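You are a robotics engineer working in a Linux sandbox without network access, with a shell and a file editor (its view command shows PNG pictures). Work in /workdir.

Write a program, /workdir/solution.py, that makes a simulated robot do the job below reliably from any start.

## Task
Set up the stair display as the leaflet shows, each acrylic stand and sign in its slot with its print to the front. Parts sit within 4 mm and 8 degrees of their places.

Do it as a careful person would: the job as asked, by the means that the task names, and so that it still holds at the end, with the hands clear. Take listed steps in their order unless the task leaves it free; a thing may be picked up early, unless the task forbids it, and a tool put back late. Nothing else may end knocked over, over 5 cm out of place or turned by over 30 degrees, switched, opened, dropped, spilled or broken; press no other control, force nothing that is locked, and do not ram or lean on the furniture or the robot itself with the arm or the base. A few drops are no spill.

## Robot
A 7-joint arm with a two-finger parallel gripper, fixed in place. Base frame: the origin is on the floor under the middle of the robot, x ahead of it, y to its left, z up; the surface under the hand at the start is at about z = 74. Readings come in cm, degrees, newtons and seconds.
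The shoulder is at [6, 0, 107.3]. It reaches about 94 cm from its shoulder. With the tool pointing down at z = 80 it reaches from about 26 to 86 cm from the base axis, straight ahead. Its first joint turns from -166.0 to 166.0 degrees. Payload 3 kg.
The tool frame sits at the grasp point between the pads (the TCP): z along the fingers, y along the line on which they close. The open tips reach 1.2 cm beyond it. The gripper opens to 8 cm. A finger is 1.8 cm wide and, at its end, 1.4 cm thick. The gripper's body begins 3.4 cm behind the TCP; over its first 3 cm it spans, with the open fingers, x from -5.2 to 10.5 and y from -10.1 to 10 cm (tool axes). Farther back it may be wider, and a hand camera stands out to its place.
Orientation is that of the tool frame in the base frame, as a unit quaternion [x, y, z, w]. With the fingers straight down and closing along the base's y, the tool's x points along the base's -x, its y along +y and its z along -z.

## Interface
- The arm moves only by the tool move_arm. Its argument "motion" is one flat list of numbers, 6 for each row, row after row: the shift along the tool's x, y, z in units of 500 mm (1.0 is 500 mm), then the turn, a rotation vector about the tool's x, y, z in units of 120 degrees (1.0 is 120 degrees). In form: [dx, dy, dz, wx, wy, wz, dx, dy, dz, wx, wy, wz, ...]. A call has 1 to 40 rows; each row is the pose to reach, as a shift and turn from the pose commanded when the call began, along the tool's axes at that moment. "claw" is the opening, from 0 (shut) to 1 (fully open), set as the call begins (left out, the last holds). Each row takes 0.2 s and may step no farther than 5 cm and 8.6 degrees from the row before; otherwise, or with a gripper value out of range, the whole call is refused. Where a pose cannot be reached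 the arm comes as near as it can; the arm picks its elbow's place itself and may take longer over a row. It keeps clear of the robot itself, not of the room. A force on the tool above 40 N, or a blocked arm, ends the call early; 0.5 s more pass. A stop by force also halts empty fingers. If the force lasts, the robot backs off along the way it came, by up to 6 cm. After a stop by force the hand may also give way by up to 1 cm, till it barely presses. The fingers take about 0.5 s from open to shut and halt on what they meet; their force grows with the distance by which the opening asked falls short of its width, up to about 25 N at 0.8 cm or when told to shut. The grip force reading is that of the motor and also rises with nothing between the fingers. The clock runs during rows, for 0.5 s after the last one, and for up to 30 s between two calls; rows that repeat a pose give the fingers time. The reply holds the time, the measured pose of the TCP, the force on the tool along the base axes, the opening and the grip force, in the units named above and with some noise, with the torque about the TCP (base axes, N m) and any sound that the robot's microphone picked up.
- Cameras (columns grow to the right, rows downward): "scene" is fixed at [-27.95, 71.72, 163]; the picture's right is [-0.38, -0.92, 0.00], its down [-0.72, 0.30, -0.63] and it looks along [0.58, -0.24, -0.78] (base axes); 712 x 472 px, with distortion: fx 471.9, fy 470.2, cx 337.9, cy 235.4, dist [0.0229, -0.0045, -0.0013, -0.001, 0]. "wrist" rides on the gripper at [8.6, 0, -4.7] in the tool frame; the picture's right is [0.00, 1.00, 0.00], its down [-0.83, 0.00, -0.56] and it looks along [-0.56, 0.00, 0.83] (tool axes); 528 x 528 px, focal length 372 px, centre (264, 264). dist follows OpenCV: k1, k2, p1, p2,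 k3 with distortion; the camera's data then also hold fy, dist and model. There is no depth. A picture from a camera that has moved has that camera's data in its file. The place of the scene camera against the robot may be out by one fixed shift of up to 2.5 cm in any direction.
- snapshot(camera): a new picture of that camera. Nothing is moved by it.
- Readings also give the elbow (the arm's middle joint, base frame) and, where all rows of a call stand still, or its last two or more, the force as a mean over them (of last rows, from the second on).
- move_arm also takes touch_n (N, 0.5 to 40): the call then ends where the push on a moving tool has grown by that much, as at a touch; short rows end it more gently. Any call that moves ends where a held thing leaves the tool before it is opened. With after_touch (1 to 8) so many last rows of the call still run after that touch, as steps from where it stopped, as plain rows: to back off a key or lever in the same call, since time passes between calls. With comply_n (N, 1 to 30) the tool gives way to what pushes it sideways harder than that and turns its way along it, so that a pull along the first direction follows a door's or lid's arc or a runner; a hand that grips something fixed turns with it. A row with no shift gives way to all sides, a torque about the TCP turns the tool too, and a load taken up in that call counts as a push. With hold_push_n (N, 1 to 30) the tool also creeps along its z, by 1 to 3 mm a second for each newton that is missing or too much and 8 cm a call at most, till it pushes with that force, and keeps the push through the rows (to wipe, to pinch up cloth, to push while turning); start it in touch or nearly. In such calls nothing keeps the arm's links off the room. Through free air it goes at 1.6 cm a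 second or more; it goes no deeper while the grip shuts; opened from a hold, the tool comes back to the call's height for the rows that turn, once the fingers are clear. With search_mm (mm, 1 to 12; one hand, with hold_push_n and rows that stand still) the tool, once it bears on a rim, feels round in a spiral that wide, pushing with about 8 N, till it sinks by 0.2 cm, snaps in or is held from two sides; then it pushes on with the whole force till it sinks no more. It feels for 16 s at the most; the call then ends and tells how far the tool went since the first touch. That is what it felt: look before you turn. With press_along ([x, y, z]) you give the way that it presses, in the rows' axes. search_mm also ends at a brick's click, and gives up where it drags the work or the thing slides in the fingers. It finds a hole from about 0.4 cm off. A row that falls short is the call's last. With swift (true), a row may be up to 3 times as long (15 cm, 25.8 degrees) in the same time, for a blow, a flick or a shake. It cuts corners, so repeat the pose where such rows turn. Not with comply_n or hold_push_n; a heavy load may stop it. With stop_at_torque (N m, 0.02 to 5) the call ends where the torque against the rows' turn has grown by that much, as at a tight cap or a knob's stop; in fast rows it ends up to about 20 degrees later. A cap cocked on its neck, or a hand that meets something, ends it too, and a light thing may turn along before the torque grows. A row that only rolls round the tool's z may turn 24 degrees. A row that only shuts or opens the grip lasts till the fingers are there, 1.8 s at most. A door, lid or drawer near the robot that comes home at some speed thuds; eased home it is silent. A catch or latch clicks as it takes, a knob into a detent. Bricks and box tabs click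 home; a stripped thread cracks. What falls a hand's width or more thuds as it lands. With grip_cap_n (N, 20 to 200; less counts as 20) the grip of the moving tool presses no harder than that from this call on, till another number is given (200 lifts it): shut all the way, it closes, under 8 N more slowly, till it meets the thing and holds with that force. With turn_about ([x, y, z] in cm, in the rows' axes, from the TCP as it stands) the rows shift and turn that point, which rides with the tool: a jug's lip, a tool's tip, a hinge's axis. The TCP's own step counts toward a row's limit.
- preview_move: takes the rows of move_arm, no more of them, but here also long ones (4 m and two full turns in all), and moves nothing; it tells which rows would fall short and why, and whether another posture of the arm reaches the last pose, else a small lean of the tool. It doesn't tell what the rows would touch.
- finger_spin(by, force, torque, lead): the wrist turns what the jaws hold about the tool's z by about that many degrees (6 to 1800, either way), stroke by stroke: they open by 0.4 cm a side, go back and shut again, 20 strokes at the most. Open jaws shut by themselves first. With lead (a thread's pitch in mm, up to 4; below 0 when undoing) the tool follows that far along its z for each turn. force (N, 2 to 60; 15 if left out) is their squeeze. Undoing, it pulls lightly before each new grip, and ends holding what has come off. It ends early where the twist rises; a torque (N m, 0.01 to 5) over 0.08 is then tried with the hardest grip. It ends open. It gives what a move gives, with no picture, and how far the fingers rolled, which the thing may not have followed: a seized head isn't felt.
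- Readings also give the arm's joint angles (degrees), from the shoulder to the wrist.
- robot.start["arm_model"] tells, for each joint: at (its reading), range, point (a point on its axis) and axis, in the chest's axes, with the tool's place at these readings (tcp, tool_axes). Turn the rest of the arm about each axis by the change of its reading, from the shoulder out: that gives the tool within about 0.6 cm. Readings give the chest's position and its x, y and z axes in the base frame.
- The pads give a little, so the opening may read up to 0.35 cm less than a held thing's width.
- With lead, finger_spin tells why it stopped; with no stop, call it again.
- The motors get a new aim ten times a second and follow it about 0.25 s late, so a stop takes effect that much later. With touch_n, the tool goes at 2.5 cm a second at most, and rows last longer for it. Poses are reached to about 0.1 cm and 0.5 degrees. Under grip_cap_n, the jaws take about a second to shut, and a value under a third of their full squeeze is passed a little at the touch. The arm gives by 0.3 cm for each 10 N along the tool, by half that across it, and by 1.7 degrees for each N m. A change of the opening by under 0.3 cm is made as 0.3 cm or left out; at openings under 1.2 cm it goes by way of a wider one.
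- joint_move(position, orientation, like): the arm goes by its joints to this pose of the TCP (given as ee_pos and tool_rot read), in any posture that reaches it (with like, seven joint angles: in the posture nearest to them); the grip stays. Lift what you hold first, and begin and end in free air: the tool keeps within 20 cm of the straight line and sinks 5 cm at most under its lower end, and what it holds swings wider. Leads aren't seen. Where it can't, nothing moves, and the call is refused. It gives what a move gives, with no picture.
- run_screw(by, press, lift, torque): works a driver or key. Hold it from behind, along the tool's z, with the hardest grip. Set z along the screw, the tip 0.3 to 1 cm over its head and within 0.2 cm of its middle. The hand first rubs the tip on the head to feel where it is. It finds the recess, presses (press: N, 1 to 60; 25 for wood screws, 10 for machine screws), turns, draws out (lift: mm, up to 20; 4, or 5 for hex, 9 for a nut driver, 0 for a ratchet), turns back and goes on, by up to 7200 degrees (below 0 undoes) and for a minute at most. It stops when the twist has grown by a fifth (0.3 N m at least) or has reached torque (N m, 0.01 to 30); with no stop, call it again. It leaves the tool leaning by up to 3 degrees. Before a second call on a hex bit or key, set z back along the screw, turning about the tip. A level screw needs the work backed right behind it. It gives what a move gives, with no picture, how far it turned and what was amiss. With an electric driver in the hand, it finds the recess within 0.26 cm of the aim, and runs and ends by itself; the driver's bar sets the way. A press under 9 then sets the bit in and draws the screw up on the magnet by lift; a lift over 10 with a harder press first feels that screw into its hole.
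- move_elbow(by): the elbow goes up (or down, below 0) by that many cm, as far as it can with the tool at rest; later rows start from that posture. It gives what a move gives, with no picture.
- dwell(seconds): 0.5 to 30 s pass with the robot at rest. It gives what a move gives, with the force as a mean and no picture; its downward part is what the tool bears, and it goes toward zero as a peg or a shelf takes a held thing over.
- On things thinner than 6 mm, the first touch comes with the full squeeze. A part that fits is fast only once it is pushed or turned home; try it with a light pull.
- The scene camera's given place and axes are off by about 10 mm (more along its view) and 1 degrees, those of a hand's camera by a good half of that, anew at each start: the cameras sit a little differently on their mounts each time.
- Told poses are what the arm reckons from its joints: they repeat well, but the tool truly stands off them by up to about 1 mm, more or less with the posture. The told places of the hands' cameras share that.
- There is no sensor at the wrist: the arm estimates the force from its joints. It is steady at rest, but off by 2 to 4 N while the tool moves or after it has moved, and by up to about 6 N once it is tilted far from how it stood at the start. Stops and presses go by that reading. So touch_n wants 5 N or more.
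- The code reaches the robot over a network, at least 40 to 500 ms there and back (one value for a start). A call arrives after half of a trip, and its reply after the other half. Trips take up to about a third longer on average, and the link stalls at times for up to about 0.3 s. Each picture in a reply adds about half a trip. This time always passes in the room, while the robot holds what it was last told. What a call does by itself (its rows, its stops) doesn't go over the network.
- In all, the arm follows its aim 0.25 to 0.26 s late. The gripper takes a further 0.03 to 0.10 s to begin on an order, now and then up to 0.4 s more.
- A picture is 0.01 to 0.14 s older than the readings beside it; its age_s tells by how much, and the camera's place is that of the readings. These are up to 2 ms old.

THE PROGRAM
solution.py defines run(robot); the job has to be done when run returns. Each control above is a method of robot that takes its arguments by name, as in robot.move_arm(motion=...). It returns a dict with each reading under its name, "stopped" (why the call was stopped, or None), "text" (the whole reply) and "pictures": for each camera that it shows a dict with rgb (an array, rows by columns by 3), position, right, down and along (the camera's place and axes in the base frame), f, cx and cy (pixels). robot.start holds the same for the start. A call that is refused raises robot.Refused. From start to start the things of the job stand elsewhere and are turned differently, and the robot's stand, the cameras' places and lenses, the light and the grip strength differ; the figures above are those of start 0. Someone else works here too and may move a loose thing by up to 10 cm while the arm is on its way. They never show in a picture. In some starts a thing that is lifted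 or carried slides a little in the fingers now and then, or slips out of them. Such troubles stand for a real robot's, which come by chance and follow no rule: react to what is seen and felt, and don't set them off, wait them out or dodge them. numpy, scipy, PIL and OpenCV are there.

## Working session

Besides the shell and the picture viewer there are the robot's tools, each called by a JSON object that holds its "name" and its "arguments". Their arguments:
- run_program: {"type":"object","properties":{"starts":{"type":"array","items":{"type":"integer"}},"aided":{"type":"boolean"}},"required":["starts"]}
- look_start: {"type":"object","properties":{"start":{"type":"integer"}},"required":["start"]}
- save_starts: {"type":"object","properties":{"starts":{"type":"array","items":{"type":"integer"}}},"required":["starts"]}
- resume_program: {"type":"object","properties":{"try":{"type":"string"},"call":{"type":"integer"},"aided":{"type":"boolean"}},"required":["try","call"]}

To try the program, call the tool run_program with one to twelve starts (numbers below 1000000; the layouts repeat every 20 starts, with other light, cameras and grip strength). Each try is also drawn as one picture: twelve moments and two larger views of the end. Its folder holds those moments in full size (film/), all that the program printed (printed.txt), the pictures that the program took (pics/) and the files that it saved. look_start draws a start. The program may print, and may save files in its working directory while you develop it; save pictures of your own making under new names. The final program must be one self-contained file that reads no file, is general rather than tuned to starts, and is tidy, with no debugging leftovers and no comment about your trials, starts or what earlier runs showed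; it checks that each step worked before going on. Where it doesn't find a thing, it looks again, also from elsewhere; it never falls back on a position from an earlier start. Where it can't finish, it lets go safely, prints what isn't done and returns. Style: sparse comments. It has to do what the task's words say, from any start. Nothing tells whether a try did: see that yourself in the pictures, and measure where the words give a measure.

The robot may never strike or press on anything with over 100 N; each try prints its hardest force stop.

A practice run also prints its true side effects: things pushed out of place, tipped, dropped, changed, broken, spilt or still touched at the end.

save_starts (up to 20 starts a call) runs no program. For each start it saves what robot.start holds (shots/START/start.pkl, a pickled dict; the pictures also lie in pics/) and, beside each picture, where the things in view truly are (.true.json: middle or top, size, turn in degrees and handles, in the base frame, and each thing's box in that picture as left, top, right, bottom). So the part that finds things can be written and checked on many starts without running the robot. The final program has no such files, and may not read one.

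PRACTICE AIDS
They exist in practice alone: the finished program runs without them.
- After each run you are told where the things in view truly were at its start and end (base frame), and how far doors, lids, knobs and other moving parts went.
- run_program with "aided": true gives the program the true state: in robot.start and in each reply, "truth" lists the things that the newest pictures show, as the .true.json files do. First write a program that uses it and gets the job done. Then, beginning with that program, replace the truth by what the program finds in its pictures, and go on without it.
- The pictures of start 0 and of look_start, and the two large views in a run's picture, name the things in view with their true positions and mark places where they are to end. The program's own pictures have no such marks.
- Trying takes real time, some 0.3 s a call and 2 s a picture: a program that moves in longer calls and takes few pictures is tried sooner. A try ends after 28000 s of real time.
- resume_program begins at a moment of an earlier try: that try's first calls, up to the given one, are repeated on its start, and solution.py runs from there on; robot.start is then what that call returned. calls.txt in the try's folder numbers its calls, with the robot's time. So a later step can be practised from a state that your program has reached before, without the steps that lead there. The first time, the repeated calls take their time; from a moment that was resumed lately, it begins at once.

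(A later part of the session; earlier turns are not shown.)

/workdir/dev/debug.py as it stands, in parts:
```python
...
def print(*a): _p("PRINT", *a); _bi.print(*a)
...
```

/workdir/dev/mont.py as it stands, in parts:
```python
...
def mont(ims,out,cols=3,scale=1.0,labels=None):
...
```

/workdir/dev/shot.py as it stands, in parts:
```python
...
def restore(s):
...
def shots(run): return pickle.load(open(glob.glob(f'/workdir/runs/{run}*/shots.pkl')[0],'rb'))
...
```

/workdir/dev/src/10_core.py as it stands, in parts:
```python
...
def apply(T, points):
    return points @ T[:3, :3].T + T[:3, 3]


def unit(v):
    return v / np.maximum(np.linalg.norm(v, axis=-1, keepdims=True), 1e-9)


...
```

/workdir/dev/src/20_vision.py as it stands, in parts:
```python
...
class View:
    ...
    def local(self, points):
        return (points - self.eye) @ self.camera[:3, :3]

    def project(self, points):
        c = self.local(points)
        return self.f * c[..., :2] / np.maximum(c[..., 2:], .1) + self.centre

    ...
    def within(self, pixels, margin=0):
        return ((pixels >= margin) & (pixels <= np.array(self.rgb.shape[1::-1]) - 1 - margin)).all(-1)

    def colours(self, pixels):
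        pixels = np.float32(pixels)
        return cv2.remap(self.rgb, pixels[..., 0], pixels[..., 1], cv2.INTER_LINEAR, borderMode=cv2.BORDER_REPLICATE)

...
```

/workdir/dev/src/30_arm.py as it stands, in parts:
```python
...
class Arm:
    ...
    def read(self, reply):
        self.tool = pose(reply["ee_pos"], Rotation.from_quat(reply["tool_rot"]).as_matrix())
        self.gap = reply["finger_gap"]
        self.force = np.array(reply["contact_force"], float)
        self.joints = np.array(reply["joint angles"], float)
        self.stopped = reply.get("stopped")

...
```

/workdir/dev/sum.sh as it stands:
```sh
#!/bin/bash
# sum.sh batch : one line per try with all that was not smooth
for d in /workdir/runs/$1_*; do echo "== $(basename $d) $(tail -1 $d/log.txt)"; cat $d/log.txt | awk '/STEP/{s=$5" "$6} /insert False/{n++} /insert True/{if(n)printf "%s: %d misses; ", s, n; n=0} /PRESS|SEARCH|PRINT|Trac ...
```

```bash
cd /workdir && cat > dev/t27.py <<'EOF'
exec(open('/workdir/dev/shot.py').read())
seen={}
for d in sorted(glob.glob('/workdir/runs/01*_*')+glob.glob('/workdir/runs/00[5-9]_*'))[::-1]:
    run=d.split('/')[-1]; n=int(run.split('start')[1])%20
    if n in seen or not glob.glob(d+'/shots.pkl'): continue
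    try:
        S=shots(run); w=restore(S[-1])[1]; L=w.leaflet.T
    except Exception as e: continue
    if L is None: continue
    x,y=np.meshgrid(np.arange(-21,21,.12),np.arange(29.7,0,-.12)); P=apply(L,np.stack([x,y,x*0+.1],-1))
    best=None
    for s in S:
        s=dict(s,mount=S[-1]['mount']); v=restore(s)[0]; px=v.project(P); ok=v.within(px)&(v.local(P)[...,2]>3)
        val=ok.mean()**2*unit(v.eye-w.leaflet.middle)@L[:3,2]
        if best is None or val>best[0]: best=(val,np.uint8(np.clip(v.colours(px),0,255)*ok[...,None]))
    seen[n]=best[1]
ids=sorted(seen); print(ids); mont([seen[i] for i in ids],'/workdir/v/leaf.png',4,1,ids)
EOF
python3 dev/t27.py
```

```text
[0, 1, 2, 3, 4, 8, 9, 10, 11, 14, 16, 18, 19]
```

View /workdir/v/leaf.png

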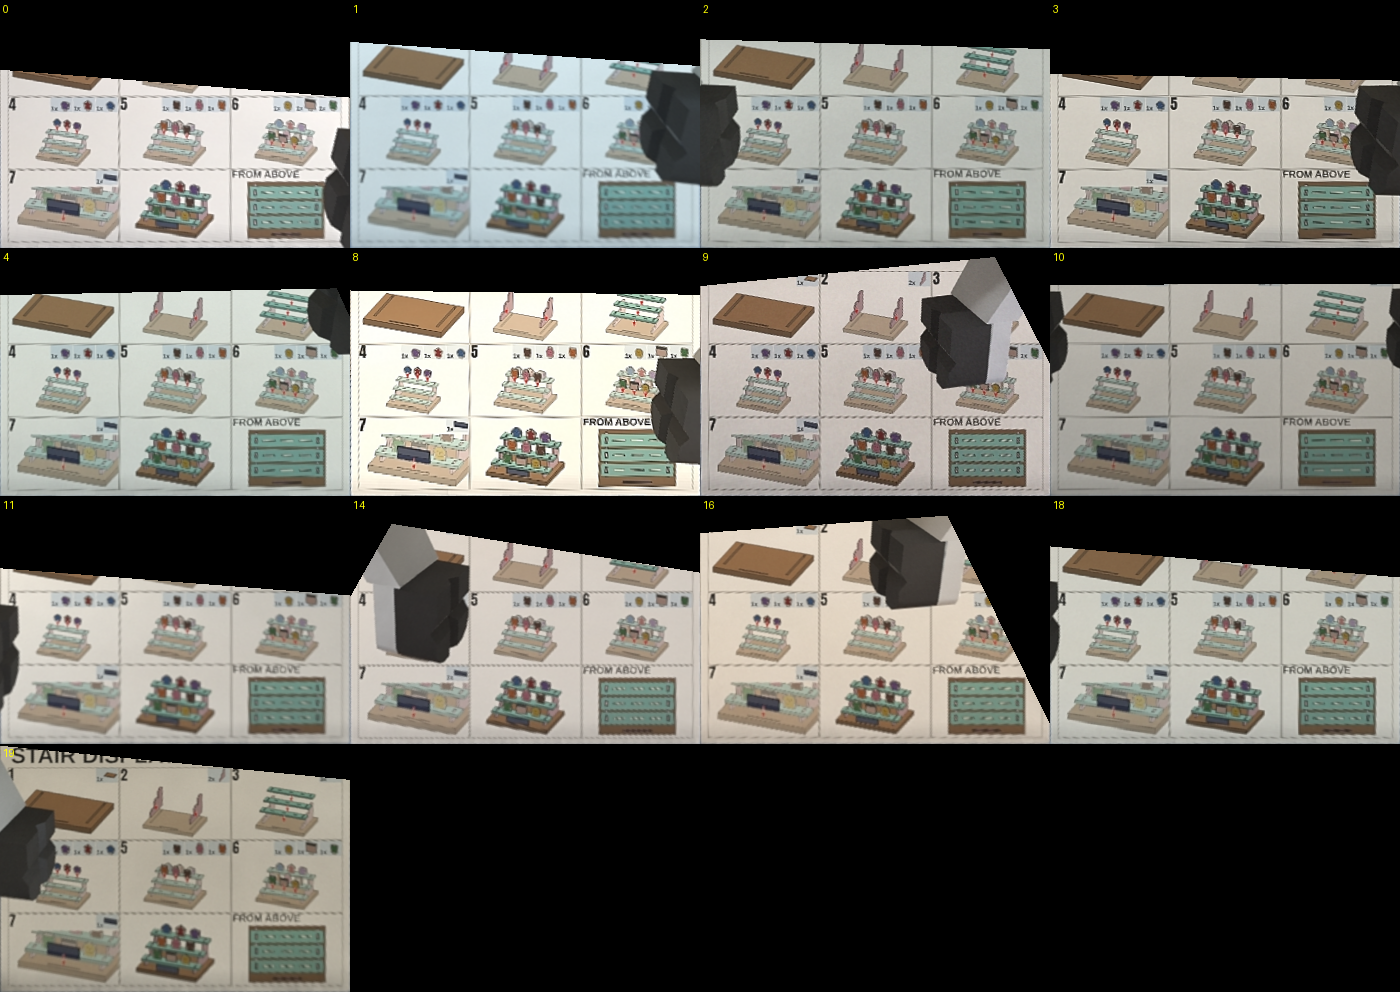

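{"name": "run_program", "arguments": {"starts": [65,66,67,72,73,75,77,70,76,78,71,62], "aided": true}}

```text
start 65: the program ran to its end; ended at 540 s after 282 calls; force stops 0; side effects: none; picture: runs/018_start65/film.png
truly, at the start (base frame, cm): display base middle [36.1, 46.1, 75.1], turned 35.0 degrees; stepped side panel middle [25.3, 71.3, 80.6], turned -30.0 degrees; stepped side panel middle [28.3, 76.5, 80.6], turned -30.0 degrees; slotted shelf middle [2.4, 57.6, 74.5], turned -40.0 degrees; slotted shelf middle [10.2, 60.0, 74.5], turned -45.0 degrees; slotted shelf middle [17.3, 65.4, 74.5], turned -51.0 degrees; frog acrylic stand middle [59.0, 20.0, 77.9], turned -58.0 degrees; price sign middle [69.6, 17.2, 77.7], turned -58.0 degrees; bird acrylic stand middle [61.1, 30.8, 77.7], turned -58.0 degrees; cat acrylic stand middle [56.9, 9.2, 78.0], turned -58.0 degrees; rabbit acrylic stand middle [65.4, 24.0, 78.3], turned -58.0 degrees; bear acrylic stand middle [48.4, 22.8, 77.9], turned -58.0 degrees; cloud acrylic stand middle [63.2, 13.2, 77.7], turned -58.0 degrees; star acrylic stand middle [52.7, 16.0, 78.0], turned -58.0 degrees; fish acrylic stand middle [54.8, 26.7, 77.7], turned -58.0 degrees; name plate middle [71.6, 27.8, 77.0], turned -58.0 degrees
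truly, at the end (base frame, cm): display base middle [36.1, 46.1, 75.1], turned 35.0 degrees; stepped side panel middle [44.3, 53.2, 80.4], turned 125.0 degrees; stepped side panel middle [26.5, 41.0, 80.4], turned 125.0 degrees; slotted shelf middle [38.5, 42.6, 78.3], turned -145.0 degrees; slotted shelf middle [35.6, 47.0, 81.9], turned -146.0 degrees; slotted shelf middle [32.6, 51.2, 85.5], turned -145.0 degrees; frog acrylic stand middle [33.2, 39.0, 80.6], turned 35.0 degrees; price sign middle [38.5, 42.6, 80.5], turned 35.0 degrees; bird acrylic stand middle [43.8, 46.3, 80.5], turned 35.0 degrees; cat acrylic stand middle [30.3, 43.3, 84.4], turned 34.0 degrees; rabbit acrylic stand middle [35.5, 46.9, 84.7], turned 34.0 degrees; bear acrylic stand middle [40.9, 50.6, 84.2], turned 34.0 degrees; cloud acrylic stand middle [27.3, 47.6, 87.7], turned 35.0 degrees; star acrylic stand middle [32.6, 51.3, 88.0], turned 35.0 degrees; fish acrylic stand middle [37.9, 54.9, 87.7], turned 35.0 degrees; name plate middle [41.0, 39.1, 76.8], turned 35.0 degrees
The display is set up.

start 66: the program ran to its end; ended at 604 s after 281 calls; force stops 0; side effects: none; picture: runs/018_start66/film.png
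truly, at the start (base frame, cm): display base middle [60.1, 17.8, 75.1], turned -43.0 degrees; stepped side panel middle [71.5, 53.8, 80.6], turned -93.0 degrees; stepped side panel middle [77.5, 53.4, 80.6], turned -93.0 degrees; slotted shelf middle [47.5, 54.1, 74.5], turned -89.0 degrees; slotted shelf middle [56.7, 54.0, 74.5], turned -90.0 degrees; slotted shelf middle [64.2, 53.9, 74.5], turned -94.0 degrees; frog acrylic stand middle [63.6, -13.7, 77.9], turned -84.0 degrees; price sign middle [71.8, -20.9, 77.7], turned -84.0 degrees; bird acrylic stand middle [70.2, -5.0, 77.7], turned -84.0 degrees; cat acrylic stand middle [56.9, -22.5, 78.0], turned -84.0 degrees; rabbit acrylic stand middle [71.0, -13.0, 78.3], turned -84.0 degrees; bear acrylic stand middle [55.3, -6.5, 77.9], turned -84.0 degrees; cloud acrylic stand middle [64.4, -21.7, 77.7], turned -84.0 degrees; star acrylic stand middle [56.1, -14.5, 78.0], turned -84.0 degrees; fish acrylic stand middle [62.8, -5.8, 77.7], turned -84.0 degrees; name plate middle [78.3, -12.2, 77.0], turned -84.0 degrees
truly, at the end (base frame, cm): display base middle [60.0, 17.7, 75.1], turned -42.0 degrees; stepped side panel middle [52.8, 25.8, 80.4], turned 48.0 degrees; stepped side panel middle [68.8, 11.3, 80.4], turned 48.0 degrees; slotted shelf middle [57.2, 14.6, 78.3], turned 138.0 degrees; slotted shelf middle [60.7, 18.5, 81.9], turned 138.0 degrees; slotted shelf middle [64.1, 22.3, 85.5], turned -42.0 degrees; frog acrylic stand middle [52.4, 18.9, 80.6], turned -42.0 degrees; price sign middle [57.2, 14.6, 80.5], turned -42.0 degrees; bird acrylic stand middle [61.9, 10.3, 80.5], turned -42.0 degrees; cat acrylic stand middle [55.9, 22.8, 84.4], turned -42.0 degrees; rabbit acrylic stand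 middle [60.7, 18.5, 84.7], turned -42.0 degrees; bear acrylic stand middle [65.4, 14.2, 84.2], turned -42.0 degrees; cloud acrylic stand middle [59.4, 26.5, 87.7], turned -42.0 degrees; star acrylic stand middle [64.1, 22.3, 88.0], turned -42.0 degrees; fish acrylic stand middle [68.9, 17.9, 87.7], turned -42.0 degrees; name plate middle [54.3, 11.4, 76.8], turned -42.0 degrees
The display is set up.

start 67: the program ran to its end; ended at 529 s after 302 calls; force stops 0; side effects: none; picture: runs/018_start67/film.png
truly, at the start (base frame, cm): display base middle [39.3, 46.8, 75.1], turned 66.0 degrees; stepped side panel middle [29.0, 80.6, 80.6], turned -54.0 degrees; stepped side panel middle [33.8, 84.2, 80.6], turned -54.0 degrees; slotted shelf middle [6.0, 59.6, 74.5], turned -54.0 degrees; slotted shelf middle [8.0, 70.4, 74.5], turned 140.0 degrees; slotted shelf middle [18.7, 77.4, 74.5], turned -40.0 degrees; frog acrylic stand middle [63.7, 28.6, 77.9], turned -50.0 degrees; price sign middle [74.6, 27.2, 77.7], turned -50.0 degrees; bird acrylic stand middle [64.3, 39.5, 77.7], turned -50.0 degrees; cat acrylic stand middle [63.0, 17.6, 78.0], turned -50.0 degrees; rabbit acrylic stand middle [69.4, 33.3, 78.3], turned -50.0 degrees; bear acrylic stand middle [52.8, 29.9, 77.9], turned -50.0 degrees; cloud acrylic stand middle [68.8, 22.4, 77.7], turned -50.0 degrees; star acrylic stand middle [57.9, 23.8, 78.0], turned -50.0 degrees; fish acrylic stand middle [58.6, 34.7, 77.7], turned -50.0 degrees; name plate middle [75.0, 38.0, 77.0], turned -50.0 degrees
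truly, at the end (base frame, cm): display base middle [39.3, 46.8, 75.1], turned 66.0 degrees; stepped side panel middle [42.7, 57.2, 80.4], turned 156.0 degrees; stepped side panel middle [33.8, 37.5, 80.4], turned 156.0 degrees; slotted shelf middle [38.4, 47.3, 81.9], turned -114.0 degrees; slotted shelf middle [43.2, 45.1, 78.3], turned 66.0 degrees; slotted shelf middle [33.7, 49.4, 85.5], turned 66.0 degrees; frog acrylic stand middle [40.6, 39.3, 80.6], turned 66.0 degrees; price sign middle [43.2, 45.1, 80.5], turned 66.0 degrees; bird acrylic stand middle [45.9, 50.9, 80.5], turned 66.0 degrees; cat acrylic stand middle [35.8, 41.4, 84.4], turned 66.0 degrees; rabbit acrylic stand middle [38.4, 47.3, 84.7], turned 67.0 degrees; bear acrylic stand middle [41.1, 53.2, 84.2], turned 66.0 degrees; cloud acrylic stand middle [31.1, 43.6, 87.7], turned 66.0 degrees; star acrylic stand middle [33.7, 49.4, 88.0], turned 66.0 degrees; fish acrylic stand middle [36.4, 55.3, 87.7], turned 66.0 degrees; name plate middle [47.1, 43.4, 76.8], turned 66.0 degrees
The display is set up.

start 72: the program ran to its end; ended at 543 s after 289 calls; force stops 0; side effects: none; picture: runs/018_start72/film.png
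truly, at the start (base frame, cm): display base middle [58.7, 11.8, 75.1], turned -88.0 degrees; stepped side panel middle [74.2, 37.5, 80.6], turned -67.0 degrees; stepped side panel middle [79.7, 39.9, 80.6], turned -67.0 degrees; slotted shelf middle [49.5, 53.9, 74.5], turned 93.0 degrees; slotted shelf middle [56.2, 44.5, 74.5], turned -90.0 degrees; slotted shelf middle [64.3, 48.2, 74.5], turned -91.0 degrees; frog acrylic stand middle [57.5, -16.5, 77.9], turned -90.0 degrees; price sign middle [64.9, -24.5, 77.7], turned -90.0 degrees; bird acrylic stand middle [65.0, -8.5, 77.7], turned -90.0 degrees; cat acrylic stand middle [49.9, -24.5, 78.0], turned -90.0 degrees; rabbit acrylic stand middle [65.0, -16.5, 78.3], turned -90.0 degrees; bear acrylic stand middle [50.0, -8.5, 77.9], turned -90.0 degrees; cloud acrylic stand middle [57.4, -24.5, 77.7], turned -90.0 degrees; star acrylic stand middle [50.0, -16.5, 78.0], turned -90.0 degrees; fish acrylic stand middle [57.5, -8.6, 77.7], turned -90.0 degrees; name plate middle [72.3, -16.6, 77.0], turned -90.0 degrees
truly, at the end (base frame, cm): display base middle [58.7, 11.8, 75.1], turned -88.0 degrees; stepped side panel middle [59.6, 22.7, 80.4], turned 2.0 degrees; stepped side panel middle [60.2, 1.1, 80.4], turned 2.0 degrees; slotted shelf middle [54.4, 11.7, 78.3], turned 91.0 degrees; slotted shelf middle [59.7, 11.9, 81.9], turned -89.0 degrees; slotted shelf middle [64.9, 12.0, 85.5], turned -88.0 degrees; frog acrylic stand middle [54.3, 18.1, 80.6], turned -88.0 degrees; price sign middle [54.4, 11.7, 80.5], turned -89.0 degrees; bird acrylic stand middle [54.6, 5.3, 80.5], turned -89.0 degrees; cat acrylic stand middle [59.5, 18.2, 84.4], turned -89.0 degrees; rabbit acrylic stand middle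 [59.7, 11.9, 84.7], turned -89.0 degrees; bear acrylic stand middle [59.8, 5.5, 84.2], turned -88.0 degrees; cloud acrylic stand middle [64.7, 18.5, 87.7], turned -88.0 degrees; star acrylic stand middle [64.9, 12.0, 88.0], turned -88.0 degrees; fish acrylic stand middle [65.1, 5.6, 87.7], turned -88.0 degrees; name plate middle [50.2, 11.6, 76.8], turned -88.0 degrees
The display is set up.

start 73: the program ran to its end; ended at 541 s after 286 calls; force stops 0; side effects: none; picture: runs/018_start73/film.png
truly, at the start (base frame, cm): display base middle [56.7, 13.3, 75.1], turned -119.0 degrees; stepped side panel middle [69.6, 43.8, 80.6], turned -100.0 degrees; stepped side panel middle [75.5, 42.8, 80.6], turned -100.0 degrees; slotted shelf middle [42.7, 49.7, 74.5], turned -97.0 degrees; slotted shelf middle [51.2, 44.5, 74.5], turned -90.0 degrees; slotted shelf middle [60.2, 47.3, 74.5], turned -92.0 degrees; frog acrylic stand middle [53.6, -17.4, 77.9], turned -90.0 degrees; price sign middle [61.0, -25.4, 77.7], turned -90.0 degrees; bird acrylic stand middle [61.1, -9.4, 77.7], turned -90.0 degrees; cat acrylic stand middle [46.0, -25.4, 78.0], turned -90.0 degrees; rabbit acrylic stand middle [61.1, -17.4, 78.3], turned -90.0 degrees; bear acrylic stand middle [46.1, -9.4, 77.9], turned -90.0 degrees; cloud acrylic stand middle [53.5, -25.4, 77.7], turned -90.0 degrees; star acrylic stand middle [46.1, -17.4, 78.0], turned -90.0 degrees; fish acrylic stand middle [53.6, -9.5, 77.7], turned -90.0 degrees; name plate middle [68.4, -17.5, 77.0], turned -90.0 degrees
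truly, at the end (base frame, cm): display base middle [56.7, 13.3, 75.1], turned -119.0 degrees; stepped side panel middle [63.0, 22.2, 80.4], turned -29.0 degrees; stepped side panel middle [52.5, 3.3, 80.4], turned -29.0 degrees; slotted shelf middle [57.6, 12.8, 81.9], turned -119.0 degrees; slotted shelf middle [53.0, 15.3, 78.3], turned -119.0 degrees; slotted shelf middle [62.1, 10.3, 85.5], turned -119.0 degrees; frog acrylic stand middle [56.1, 20.9, 80.6], turned -119.0 degrees; price sign middle [53.0, 15.3, 80.5], turned -119.0 degrees; bird acrylic stand middle [49.9, 9.8, 80.5], turned -119.0 degrees; cat acrylic stand middle [60.6, 18.4, 84.4], turned -119.0 degrees; rabbit acrylic stand middle [57.5, 12.8, 84.7], turned -119.0 degrees; bear acrylic stand middle [54.5, 7.2, 84.2], turned -119.0 degrees; cloud acrylic stand middle [65.2, 16.0, 87.7], turned -119.0 degrees; star acrylic stand middle [62.0, 10.3, 88.0], turned -119.0 degrees; fish acrylic stand middle [58.9, 4.7, 87.7], turned -119.0 degrees; name plate middle [49.3, 17.4, 76.8], turned -119.0 degrees
The display is set up.

start 75: the program ran to its end; ended at 603 s after 304 calls; force stops 0; side effects: none; picture: runs/018_start75/film.png
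truly, at the start (base frame, cm): display base middle [62.5, 18.8, 75.1], turned 1.0 degrees; stepped side panel middle [67.8, 41.8, 80.6], turned -98.0 degrees; stepped side panel middle [73.8, 41.0, 80.6], turned -98.0 degrees; slotted shelf middle [42.1, 49.7, 74.5], turned 97.0 degrees; slotted shelf middle [51.3, 52.9, 74.5], turned -85.0 degrees; slotted shelf middle [59.3, 49.5, 74.5], turned -87.0 degrees; frog acrylic stand middle [49.7, -14.9, 77.9], turned -91.0 degrees; price sign middle [57.1, -23.0, 77.7], turned -91.0 degrees; bird acrylic stand middle [57.4, -7.0, 77.7], turned -91.0 degrees; cat acrylic stand middle [42.1, -22.8, 78.0], turned -91.0 degrees; rabbit acrylic stand middle [57.2, -15.0, 78.3], turned -91.0 degrees; bear acrylic stand middle [42.4, -6.8, 77.9], turned -91.0 degrees; cloud acrylic stand middle [49.6, -22.9, 77.7], turned -91.0 degrees; star acrylic stand middle [42.2, -14.8, 78.0], turned -91.0 degrees; fish acrylic stand middle [49.9, -6.9, 77.7], turned -91.0 degrees; name plate middle [64.5, -15.1, 77.0], turned -91.0 degrees
truly, at the end (base frame, cm): display base middle [62.5, 18.8, 75.1], turned 1.0 degrees; stepped side panel middle [73.3, 20.1, 80.4], turned 91.0 degrees; stepped side panel middle [51.7, 19.8, 80.4], turned 91.0 degrees; slotted shelf middle [62.5, 19.8, 81.9], turned 1.0 degrees; slotted shelf middle [62.6, 14.6, 78.3], turned -179.0 degrees; slotted shelf middle [62.4, 24.9, 85.5], turned -179.0 degrees; frog acrylic stand middle [56.2, 14.5, 80.6], turned 1.0 degrees; price sign middle [62.6, 14.6, 80.5], turned 1.0 degrees; bird acrylic stand middle [69.0, 14.7, 80.5], turned 1.0 degrees; cat acrylic stand middle [56.1, 19.6, 84.4], turned 1.0 degrees; rabbit acrylic stand middle [62.5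, 19.8, 84.7], turned 0.0 degrees; bear acrylic stand middle [69.0, 19.9, 84.2], turned 1.0 degrees; cloud acrylic stand middle [56.0, 24.8, 87.7], turned 1.0 degrees; star acrylic stand middle [62.4, 25.0, 88.0], turned 1.0 degrees; fish acrylic stand middle [68.9, 25.0, 87.7], turned 1.0 degrees; name plate middle [62.7, 10.3, 76.8], turned 1.0 degrees
The display is set up.

start 77: the program ran to its end; ended at 533 s after 281 calls; force stops 0; side effects: none; picture: runs/018_start77/film.png
truly, at the start (base frame, cm): display base middle [39.7, 62.6, 75.1], turned -133.0 degrees; stepped side panel middle [13.3, 74.2, 80.6], turned -38.0 degrees; stepped side panel middle [16.9, 78.9, 80.6], turned -38.0 degrees; slotted shelf middle [3.8, 49.9, 74.5], turned 139.0 degrees; slotted shelf middle [8.0, 55.7, 74.5], turned -45.0 degrees; slotted shelf middle [12.3, 62.5, 74.5], turned -43.0 degrees; frog acrylic stand middle [48.0, 32.1, 77.9], turned -51.0 degrees; price sign middle [58.9, 30.7, 77.7], turned -51.0 degrees; bird acrylic stand middle [48.7, 43.0, 77.7], turned -51.0 degrees; cat acrylic stand middle [47.3, 21.2, 78.0], turned -51.0 degrees; rabbit acrylic stand middle [53.8, 36.9, 78.3], turned -51.0 degrees; bear acrylic stand middle [37.1, 33.5, 77.9], turned -51.0 degrees; cloud acrylic stand middle [53.1, 25.9, 77.7], turned -51.0 degrees; star acrylic stand middle [42.2, 27.3, 78.0], turned -51.0 degrees; fish acrylic stand middle [43.0, 38.2, 77.7], turned -51.0 degrees; name plate middle [59.4, 41.5, 77.0], turned -51.0 degrees
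truly, at the end (base frame, cm): display base middle [39.7, 62.6, 75.1], turned -133.0 degrees; stepped side panel middle [33.2, 53.9, 80.4], turned -43.0 degrees; stepped side panel middle [47.9, 69.7, 80.4], turned -43.0 degrees; slotted shelf middle [36.6, 65.4, 78.3], turned -133.0 degrees; slotted shelf middle [40.3, 61.9, 81.9], turned -133.0 degrees; slotted shelf middle [44.2, 58.4, 85.5], turned 47.0 degrees; frog acrylic stand middle [41.0, 70.1, 80.6], turned -133.0 degrees; price sign middle [36.6, 65.4, 80.5], turned -133.0 degrees; bird acrylic stand middle [32.3, 60.7, 80.5], turned -133.0 degrees; cat acrylic stand middle [44.7, 66.6, 84.4], turned -133.0 degrees; rabbit acrylic stand middle [40.4, 61.9, 84.7], turned -133.0 degrees; bear acrylic stand middle [35.9, 57.2, 84.2], turned -133.0 degrees; cloud acrylic stand middle [48.5, 63.1, 87.7], turned -133.0 degrees; star acrylic stand middle [44.1, 58.4, 88.0], turned -133.0 degrees; fish acrylic stand middle [39.7, 53.7, 87.7], turned -133.0 degrees; name plate middle [33.4, 68.3, 76.8], turned -133.0 degrees
The display is set up.

start 70: the program ran to its end; ended at 587 s after 289 calls; force stops 0; side effects: none; picture: runs/018_start70/film.png
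truly, at the start (base frame, cm): display base middle [51.3, 18.6, 75.1], turned 96.0 degrees; stepped side panel middle [71.9, 40.5, 80.6], turned -86.0 degrees; stepped side panel middle [77.8, 40.9, 80.6], turned -86.0 degrees; slotted shelf middle [42.1, 53.3, 74.5], turned -84.0 degrees; slotted shelf middle [50.8, 54.4, 74.5], turned -89.0 degrees; slotted shelf middle [62.0, 49.0, 74.5], turned -87.0 degrees; frog acrylic stand middle [60.4, -12.8, 77.9], turned -95.0 degrees; price sign middle [67.2, -21.3, 77.7], turned -95.0 degrees; bird acrylic stand middle [68.5, -5.4, 77.7], turned -95.0 degrees; cat acrylic stand middle [52.3, -20.2, 78.0], turned -95.0 degrees; rabbit acrylic stand middle [67.8, -13.4, 78.3], turned -95.0 degrees; bear acrylic stand middle [53.5, -4.2, 77.9], turned -95.0 degrees; cloud acrylic stand middle [59.7, -20.7, 77.7], turned -95.0 degrees; star acrylic stand middle [52.9, -12.2, 78.0], turned -95.0 degrees; fish acrylic stand middle [61.0, -4.8, 77.7], turned -95.0 degrees; name plate middle [75.1, -13.9, 77.0], turned -95.0 degrees
truly, at the end (base frame, cm): display base middle [51.3, 18.6, 75.1], turned 96.0 degrees; stepped side panel middle [49.0, 29.2, 80.4], turned -174.0 degrees; stepped side panel middle [51.4, 7.8, 80.4], turned -174.0 degrees; slotted shelf middle [50.4, 18.6, 81.9], turned -84.0 degrees; slotted shelf middle [55.5, 19.1, 78.3], turned -84.0 degrees; slotted shelf middle [45.2, 18.0, 85.5], turned -84.0 degrees; frog acrylic stand middle [56.2, 12.8, 80.6], turned 96.0 degrees; price sign middle [55.5, 19.1, 80.5], turned 96.0 degrees; bird acrylic stand middle [54.8, 25.5, 80.5], turned 97.0 degrees; cat acrylic stand middle [51.1, 12.2, 84.4], turned 96.0 degrees; rabbit acrylic stand middle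 [50.4, 18.6, 84.7], turned 97.0 degrees; bear acrylic stand middle [49.7, 24.9, 84.2], turned 96.0 degrees; cloud acrylic stand middle [46.0, 11.7, 87.7], turned 97.0 degrees; star acrylic stand middle [45.3, 18.0, 88.0], turned 96.0 degrees; fish acrylic stand middle [44.5, 24.4, 87.7], turned 96.0 degrees; name plate middle [59.8, 19.6, 76.8], turned 96.0 degrees
The display is set up.

start 76: the program ran to its end; ended at 717 s after 324 calls; force stops 0; side effects: none; picture: runs/018_start76/film.png
truly, at the start (base frame, cm): display base middle [62.5, 17.6, 75.1], turned 175.0 degrees; stepped side panel middle [75.7, 51.2, 80.6], turned -120.0 degrees; stepped side panel middle [80.9, 48.2, 80.6], turned -120.0 degrees; slotted shelf middle [45.4, 67.0, 74.5], turned -99.0 degrees; slotted shelf middle [43.3, 30.0, 74.5], turned 85.0 degrees; slotted shelf middle [60.6, 57.5, 74.5], turned -85.0 degrees; frog acrylic stand middle [56.6, -10.5, 77.9], turned -100.0 degrees; price sign middle [62.5, -19.7, 77.7], turned -100.0 degrees; bird acrylic stand middle [65.4, -4.0, 77.7], turned -100.0 degrees; cat acrylic stand middle [47.8, -17.0, 78.0], turned -100.0 degrees; rabbit acrylic stand middle [64.0, -11.8, 78.3], turned -100.0 degrees; bear acrylic stand middle [50.6, -1.3, 77.9], turned -100.0 degrees; cloud acrylic stand middle [55.2, -18.3, 77.7], turned -100.0 degrees; star acrylic stand middle [49.2, -9.1, 78.0], turned -100.0 degrees; fish acrylic stand middle [58.0, -2.7, 77.7], turned -100.0 degrees; name plate middle [71.1, -13.1, 77.0], turned -100.0 degrees
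truly, at the end (base frame, cm): display base middle [62.5, 17.6, 75.1], turned 175.0 degrees; stepped side panel middle [73.1, 15.6, 80.4], turned -95.0 degrees; stepped side panel middle [51.6, 17.3, 80.4], turned -95.0 degrees; slotted shelf middle [62.0, 11.5, 85.5], turned -5.0 degrees; slotted shelf middle [62.8, 21.8, 78.3], turned -5.0 degrees; slotted shelf middle [62.4, 16.6, 81.9], turned -5.0 degrees; frog acrylic stand middle [69.3, 21.2, 80.6], turned 176.0 degrees; price sign middle [62.9, 21.8, 80.5], turned 176.0 degrees; bird acrylic stand middle [56.5, 22.3, 80.5], turned 175.0 degrees; cat acrylic stand middle [68.8, 16.1, 84.4], turned 175.0 degrees; rabbit acrylic stand middle [62.4, 16.6, 84.7], turned 175.0 degrees; bear acrylic stand middle [56.0, 17.1, 84.2], turned 175.0 degrees; cloud acrylic stand middle [68.4, 11.0, 87.7], turned 175.0 degrees; star acrylic stand middle [62.0, 11.5, 88.0], turned 176.0 degrees; fish acrylic stand middle [55.6, 12.0, 87.7], turned 175.0 degrees; name plate middle [63.1, 26.1, 76.8], turned 175.0 degrees
shelf: the shelf slipped out of the fingers
The display is set up.

start 78: the program ran to its end; ended at 585 s after 321 calls; force stops 0; side effects: none; picture: runs/018_start78/film.png
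truly, at the start (base frame, cm): display base middle [47.4, 46.6, 75.1], turned 43.0 degrees; stepped side panel middle [32.1, 76.9, 80.6], turned -47.0 degrees; stepped side panel middle [36.5, 81.0, 80.6], turned -47.0 degrees; slotted shelf middle [20.4, 55.9, 74.5], turned -38.0 degrees; slotted shelf middle [40.7, 63.2, 74.5], turned 41.0 degrees; slotted shelf middle [17.8, 73.7, 74.5], turned -56.0 degrees; frog acrylic stand middle [64.6, 25.4, 77.9], turned -40.0 degrees; price sign middle [75.6, 26.0, 77.7], turned -40.0 degrees; bird acrylic stand middle [63.4, 36.3, 77.7], turned -40.0 degrees; cat acrylic stand middle [65.8, 14.5, 78.0], turned -40.0 degrees; rabbit acrylic stand middle [69.5, 31.1, 78.3], turned -40.0 degrees; bear acrylic stand middle [53.7, 24.9, 77.9], turned -40.0 degrees; cloud acrylic stand middle [70.7, 20.3, 77.7], turned -40.0 degrees; star acrylic stand middle [59.8, 19.7, 78.0], turned -40.0 degrees; fish acrylic stand middle [58.6, 30.6, 77.7], turned -40.0 degrees; name plate middle [74.2, 36.7, 77.0], turned -40.0 degrees
truly, at the end (base frame, cm): display base middle [47.4, 46.6, 75.1], turned 43.0 degrees; stepped side panel middle [38.7, 40.2, 80.4], turned 133.0 degrees; stepped side panel middle [54.6, 54.8, 80.4], turned 133.0 degrees; slotted shelf middle [50.3, 43.5, 78.3], turned -138.0 degrees; slotted shelf middle [46.8, 47.4, 81.9], turned -138.0 degrees; slotted shelf middle [43.2, 51.2, 85.5], turned -138.0 degrees; frog acrylic stand middle [45.6, 39.2, 80.6], turned 43.0 degrees; price sign middle [50.3, 43.5, 80.5], turned 42.0 degrees; bird acrylic stand middle [55.1, 47.9, 80.5], turned 43.0 degrees; cat acrylic stand middle [42.1, 43.1, 84.4], turned 42.0 degrees; rabbit acrylic stand middle [46.8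, 47.4, 84.7], turned 43.0 degrees; bear acrylic stand middle [51.6, 51.7, 84.2], turned 43.0 degrees; cloud acrylic stand middle [38.5, 46.9, 87.7], turned 43.0 degrees; star acrylic stand middle [43.2, 51.2, 88.0], turned 42.0 degrees; fish acrylic stand middle [48.0, 55.5, 87.7], turned 42.0 degrees; name plate middle [53.2, 40.4, 76.8], turned 43.0 degrees
The display is set up.

start 71: the program ran to its end; ended at 710 s after 339 calls; force stops 0; side effects: none; picture: runs/018_start71/film.png
truly, at the start (base frame, cm): display base middle [41.1, 47.4, 75.1], turned 46.0 degrees; stepped side panel middle [41.5, 72.2, 80.6], turned -47.0 degrees; stepped side panel middle [45.8, 76.3, 80.6], turned -47.0 degrees; slotted shelf middle [10.7, 54.4, 74.5], turned -46.0 degrees; slotted shelf middle [17.6, 59.8, 74.5], turned -48.0 degrees; slotted shelf middle [27.7, 70.3, 74.5], turned -36.0 degrees; frog acrylic stand middle [65.9, 27.5, 77.9], turned -42.0 degrees; price sign middle [76.9, 27.8, 77.7], turned -42.0 degrees; bird acrylic stand middle [65.0, 38.5, 77.7], turned -42.0 degrees; cat acrylic stand middle [66.8, 16.6, 78.0], turned -42.0 degrees; rabbit acrylic stand middle [70.9, 33.1, 78.3], turned -42.0 degrees; bear acrylic stand middle [54.9, 27.3, 77.9], turned -42.0 degrees; cloud acrylic stand middle [71.8, 22.2, 77.7], turned -42.0 degrees; star acrylic stand middle [60.9, 22.0, 78.0], turned -42.0 degrees; fish acrylic stand middle [60.0, 32.9, 77.7], turned -42.0 degrees; name plate middle [75.8, 38.5, 77.0], turned -42.0 degrees
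truly, at the end (base frame, cm): display base middle [41.1, 47.4, 75.1], turned 46.0 degrees; stepped side panel middle [32.7, 40.4, 80.4], turned 136.0 degrees; stepped side panel middle [47.7, 56.0, 80.4], turned 136.0 degrees; slotted shelf middle [40.4, 48.0, 81.9], turned -134.0 degrees; slotted shelf middle [44.1, 44.5, 78.3], turned -134.0 degrees; slotted shelf middle [36.7, 51.6, 85.5], turned -134.0 degrees; frog acrylic stand middle [39.7, 39.8, 80.6], turned 46.0 degrees; price sign middle [44.1, 44.5, 80.5], turned 46.0 degrees; bird acrylic stand middle [48.6, 49.1, 80.5], turned 47.0 degrees; cat acrylic stand middle [36.0, 43.5, 84.4], turned 46.0 degrees; rabbit acrylic stand middle [40.4, 48.0, 84.7], turned 47.0 degrees; bear acrylic stand middle [44.8, 52.6, 84.2], turned 46.0 degrees; cloud acrylic stand middle [32.2, 47.0, 87.7], turned 46.0 degrees; star acrylic stand middle [36.6, 51.6, 88.0], turned 46.0 degrees; fish acrylic stand middle [41.1, 56.3, 87.7], turned 47.0 degrees; name plate middle [47.2, 41.5, 76.8], turned 46.0 degrees
shelf: the shelf slipped out of the fingers
cat: the cat slipped out of the fingers
The display is set up.

start 62: the program ran to its end; ended at 491 s after 299 calls; force stops 0; side effects: none; picture: runs/018_start62/film.png
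truly, at the start (base frame, cm): display base middle [61.3, 16.9, 75.1], turned -39.0 degrees; stepped side panel middle [68.4, 53.9, 80.6], turned -89.0 degrees; stepped side panel middle [74.4, 54.0, 80.6], turned -89.0 degrees; slotted shelf middle [42.4, 50.7, 74.5], turned -86.0 degrees; slotted shelf middle [50.0, 56.1, 74.5], turned -86.0 degrees; slotted shelf middle [62.4, 49.5, 74.5], turned -90.0 degrees; frog acrylic stand middle [59.4, -16.3, 77.9], turned -86.0 degrees; price sign middle [67.5, -23.7, 77.7], turned -86.0 degrees; bird acrylic stand middle [66.2, -7.8, 77.7], turned -86.0 degrees; cat acrylic stand middle [52.5, -24.9, 78.0], turned -86.0 degrees; rabbit acrylic stand middle [66.9, -15.7, 78.3], turned -86.0 degrees; bear acrylic stand middle [51.3, -8.9, 77.9], turned -86.0 degrees; cloud acrylic stand middle [60.0, -24.3, 77.7], turned -86.0 degrees; star acrylic stand middle [51.9, -16.9, 78.0], turned -86.0 degrees; fish acrylic stand middle [58.8, -8.4, 77.7], turned -86.0 degrees; name plate middle [74.1, -15.2, 77.0], turned -86.0 degrees
truly, at the end (base frame, cm): display base middle [61.3, 16.9, 75.1], turned -39.0 degrees; stepped side panel middle [53.7, 24.6, 80.4], turned 51.0 degrees; stepped side panel middle [70.5, 11.0, 80.4], turned 51.0 degrees; slotted shelf middle [58.7, 13.6, 78.3], turned 141.0 degrees; slotted shelf middle [62.0, 17.7, 81.9], turned 141.0 degrees; slotted shelf middle [65.2, 21.7, 85.5], turned -39.0 degrees; frog acrylic stand middle [53.8, 17.6, 80.6], turned -39.0 degrees; price sign middle [58.7, 13.5, 80.5], turned -39.0 degrees; bird acrylic stand middle [63.7, 9.5, 80.5], turned -39.0 degrees; cat acrylic stand middle [57.0, 21.8, 84.4], turned -39.0 degrees; rabbit acrylic stand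 middle [62.0, 17.7, 84.7], turned -39.0 degrees; bear acrylic stand middle [67.0, 13.7, 84.2], turned -39.0 degrees; cloud acrylic stand middle [60.3, 25.8, 87.7], turned -39.0 degrees; star acrylic stand middle [65.2, 21.7, 88.0], turned -39.0 degrees; fish acrylic stand middle [70.2, 17.7, 87.7], turned -39.0 degrees; name plate middle [56.0, 10.2, 76.8], turned -39.0 degrees
The display is set up.
```

```bash
cd /workdir && dev/sum.sh 018; grep -A22 "cat slipped" runs/018_start71/log.txt | cut -c1-230
```

```text
== 018_start62 [299 491s p73] real 576 cpu 40
side panel: 3 misses; 

== 018_start65 [282 540s p71] real 595 cpu 38

== 018_start66 [281 604s p70] real 661 cpu 40

== 018_start67 [302 529s p73] real 612 cpu 41
price c2.5: 3 misses; 

== 018_start70 [289 587s p72] real 645 cpu 40
name plate: 1 misses; p69] fault name plate lost ; 

== 018_start71 [339 710s p86] real 737 cpu 54
p27] PRINT shelf: the shelf slipped out; p27] SEARCH shelf ; p47] PRINT cat: the cat slipped out; p47] SEARCH cat ; 

== 018_start72 [289 543s p73] real 600 cpu 40
side panel: 1 misses; p55] detect tray [ 60.48 -16.48 76.03]; 

== 018_start73 [286 541s p72] real 608 cpu 39
bird c5.5: 1 misses; 

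== 018_start75 [304 602s p75] real 654 cpu 41
side panel: 3 misses; p49] detect tray [ 52.73 -15.03 76.08]; 

== 018_start76 [324 717s p79] real 745 cpu 51
p27] PRINT shelf: the shelf slipped out; p27] SEARCH shelf ; 

== 018_start77 [281 532s p70] real 603 cpu 41

== 018_start78 [321 585s p79] real 633 cpu 42
p15] fault side panel high ; p16] fault side panel high ; p16] PRESS side panel ; p17] fault side panel high ; p17] PRESS side panel ; 

[181 374s p47] PRINT cat: the cat slipped out of the fingers
[182 376s p47] SEARCH cat [58.2 28.7 85.5]
[188 391s p50]   fit base+8 v3 q0.84/0.93 n696 [-0.03  0.04 -0.07] [-0.  0. -0.]
[188 391s p50]   fit tray+6 v3 q0.75/0.83 n1462 [0.02 0.03 0.02] [ 0.  -0.  -0.1]
[188 391s p50]   fit rack+0 v3 q0.00/0.00 n0 [0. 0. 0.] [0. 0. 0.]
[188 391s p50] pose_from cat [61.03 20.25 76.26] [164.6 -72.8   1.8] 0.86
[193 406s p52] pose_from cat [61.   20.25 76.26] [-164.3   72.6   -1.3] 0.86
[193 406s p52] found cat [61.   20.25 76.31] [164.6 -72.8  -0. ] None [{'name': 'cat acrylic stand', 'centre': [60.9, 20.3, 76.3], 'size': [4.1, 0.5, 6.0], 'yaw': -48.0, 'tilt': 90, 'foot_top_z': [76.0, 76.5]}]
[194 406s p52] STEP cat c16.8 w4.1 tcp[ 0.   3.7 -1.3] tilt35/55 -> ('shelf', 0, 2) False rel0.0/0
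[197 426s p53]   fit cat+0 v1 q0.79/0.78 n92 [-0.03  0.01 -0.01] [ 0. -0. -0.]
[202 436s p53]   picked gap 4.0 q [ 26.  33.  -2. 120. 118.  13.  47.]
[205 446s p54]   held truth-est [-0.03  0.04  1.05] tilt 1
[205 446s p54]   fit cat+0 v1 q0.44/0.43 n51 [ 0.14 -0.02  1.07] [-0.1  1.5  0.1]
[205 446s p54]   fit base+8 v1 q0.72/0.90 n467 [ 0.03 -0.02 -0.  ] [-0.  -0.   0.1]
[208 451s p55]   held truth-est [-0.08  0.    1.03] tilt 1
[208 451s p55]   fit cat+0 v1 q0.41/0.42 n74 [ 0.1  -0.02  1.02] [0.  1.3 0.1]
[208 451s p55]   fit base+8 v1 q0.64/0.62 n239 [0.03 0.04 0.02] [-0. -0.  0.]
[210 457s p55]   insert True left -0.11 of 1.0 off [ 0.11 -0.01] [-1.1  0.9  0.7]
[213 460s p56]   fit base+9 v1 q0.69/0.90 n549 [ 0.   -0.01 -0.01] [-0.  0.  0.]
[213 460s p56]   fit cat+0 v1 q0.66/0.67 n86 [-0.03 -0.02 -0.02] [-0.7 -0.2  0. ]
[214 460s p56] STEP cat c1.1 w4.1 tcp[ 0.   3.5 -0. ] tilt8/8 -> ('shelf', 1, 0) True rel0.0/0
[216 465s p57]   fit base+9 v1 q0.82/0.89 n897 [-0.03 -0.04 -0.01] [ 0.   0.  -0.1]
[216 465s p57]   fit cat+0 v1 q0.86/0.87 n92 [-0.01  0.01  0.  ] [-0.7 -0.2  0.1]
```

```bash
cd /workdir && python3 dev/shot.py 018_start71 a 52,53,54,55 1.2 2; grep -B3 -A16 "insert" runs/018_start78/log.txt | sed -n 1,60p | cut -c1-170 | grep -v "^--" | head -48
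```

```text
[33 71s p13]   fit base+0 v1 q0.92/0.92 n60 [-0.   -0.02 -0.  ] [-0.  0. -0.]
[35 75s p13]   stop: stopped in row 10: the force on the tool changed by as much  [] [34.76, 44.37, 85.56] [-2.2, 0.1, -0.5] 0.8
[36 77s p13]   stop: stopped in row 7: the force on the tool changed by as much a [] [34.66, 44.51, 85.24] [-0.4, -0.6, -1.0] 0.8
[37 78s p13]   insert True left 0.32 of 1.22 off [-0.35  0.01] [-3.9  0.3  3.4]
[42 86s p15]   fit base+1 v1 q0.62/0.94 n487 [-0.02 -0.01  0.01] [ 0. -0.  0.]
[42 86s p15]   fit side panel+0 v1 q0.89/0.89 n166 [ 0.18 -0.02  0.62] [-0.   5.1 -0.2]
[42 86s p15]   fault side panel high
[44 88s p16]   fit base+1 v2 q0.90/0.94 n996 [-0.02  0.04  0.01] [-0.  -0.  -0.1]
[44 88s p16]   fit side panel+0 v2 q0.88/0.88 n325 [ 0.16 -0.04  0.6 ] [-0.   5.  -0.1]
[44 88s p16]   fault side panel high
[44 88s p16] PRESS side panel
[46 100s p16]   stop: stopped in row 24: the force on the tool changed by as much  [] [38.62, 40.41, 84.33] [-0.1, -1.4, 0.6] 0.0
[52 113s p17]   fit base+1 v1 q0.86/0.90 n500 [-0.04  0.05  0.01] [-0.  -0.  -0.1]
[52 113s p17]   fit side panel+0 v1 q0.90/0.90 n156 [ 0.13 -0.06  0.56] [-0.1  4.6  0.1]
[52 113s p17]   fault side panel high
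[52 113s p17] PRESS side panel
[54 126s p17]   stop: stopped in row 25: the force on the tool changed by as much  [] [38.65, 40.45, 84.27] [-1.3, -1.3, -0.7] 0.0
[60 139s p18]   fit base+1 v1 q0.60/0.96 n490 [ 0.02 -0.04 -0.  ] [0.  0.  0.1]
[60 139s p18]   fit side panel+0 v1 q0.87/0.87 n153 [-0.05 -0.02 -0.03] [ 0.  -0.1  0. ]
[61 139s p18] STEP side panel c11.8 w5.2 tcp[ 5.2  9.8 -0.1] tilt20/20 -> ('groove', 1) False rel0.2/0
[72 159s p21]   held truth-est [-0.02 -0.03  0.02] tilt 1
[72 159s p21]   fit side panel+0 v1 q0.70/0.69 n141 [ 0.01 -0.01  0.  ] [ 0. -0.  0.]
[72 159s p21]   fit base+1 v1 q0.92/0.93 n132 [-0.01  0.   -0.  ] [-0.  0. -0.]
[74 163s p21]   insert True left -0.0 of 1.22 off [-0.03 -0.04] [ 0.8 -1.6 -1.7]
[79 173s p23]   fit base+2 v1 q0.89/0.96 n294 [ 0.02 -0.02  0.01] [-0.   0.   0.2]
[79 173s p23]   fit side panel+0 v1 q0.87/0.87 n153 [-0.    0.02 -0.01] [-0.   0.2 -0.1]
[80 173s p23] STEP side panel c0.0 w0.8 tcp[ 5.2 10.   0. ] tilt0/1 -> ('groove', 1) True rel0.2/0
[82 177s p24]   fit base+2 v1 q0.84/0.88 n226 [-0.04  0.02 -0.  ] [-0.  -0.  -0.1]
[82 177s p24]   fit side panel+0 v1 q0.83/0.85 n103 [-0.  0.  0.] [ 0.   0.3 -0.1]
[86 184s p24]   picked gap 0.8 q [ 60.  48. -20.  81.  19.  55.  82.]
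[88 190s p25]   held truth-est [ 0.01 -0.04 -0.08] tilt 2
[88 190s p25]   fit side panel+0 v1 q0.84/0.88 n88 [-0.07 -0.02  0.02] [ 0.2 -0.3  0.1]
[88 190s p25]   fit base+1 v1 q0.96/0.96 n56 [ 0.03 -0.01  0.  ] [-0.  0.  0.]
[91 196s p25]   stop: stopped in row 10: the force on the tool changed by as much  [] [51.13, 58.51, 85.86] [-0.2, -0.2, 0.0] 0.8
[92 198s p25]   insert True left 0.03 of 1.22 off [ 0.07 -0.04] [-0.1 -1.6 -1. ]
[97 204s p27]   fit base+2 v1 q0.90/0.97 n292 [ 0.01 -0.04  0.01] [ 0.  0. -0.]
[97 204s p27]   fit side panel+0 v1 q0.86/0.86 n153 [-0.   -0.01 -0.01] [ 0.1 -0.  -0. ]
[98 204s p27] STEP shelf c0.1 w4.4 tcp[0.1 0.  0.5] tilt12/12 -> ('step', 0) True rel0.0/0
[100 210s p28]   fit shelf+0 v1 q0.93/0.93 n150 [-0.01 -0.04 -0.02] [ 0.  -0.   0.1]
[104 216s p28]   picked gap 4.35 q [ 67.  37.  10. 114. -28.  38. -43.]
[106 222s p29]   held truth-est [-0.03 -0.    0.05] tilt 0
[106 222s p29]   fit shelf+0 v1 q0.84/0.83 n92 [ 0.   -0.02  0.03] [ 0.1 -0.  -0.1]
[106 222s p29]   fit base+2 v1 q0.94/0.95 n56 [0.02 0.01 0.01] [ 0. -0.  0.]
[109 226s p30]   held truth-est [0.   0.04 0.  ] tilt 0
[109 226s p30]   fit shelf+0 v1 q0.88/0.87 n91 [ 0.01 -0.01 -0.01] [ 0.2 -0.  -0.1]
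[109 226s p30]   fit base+2 v1 q0.92/0.91 n70 [-0.   -0.02 -0.02] [ 0.  -0.  -0.1]
[111 230s p30]   insert True left 0.01 of 1.0 off [-0.02 -0.02] [ 0.2 -0.9  1.6]
[114 232s p31]   fit base+3 v1 q0.88/0.84 n256 [ 0.03 -0.03 -0.  ] [ 0.   0.  -0.2]
```

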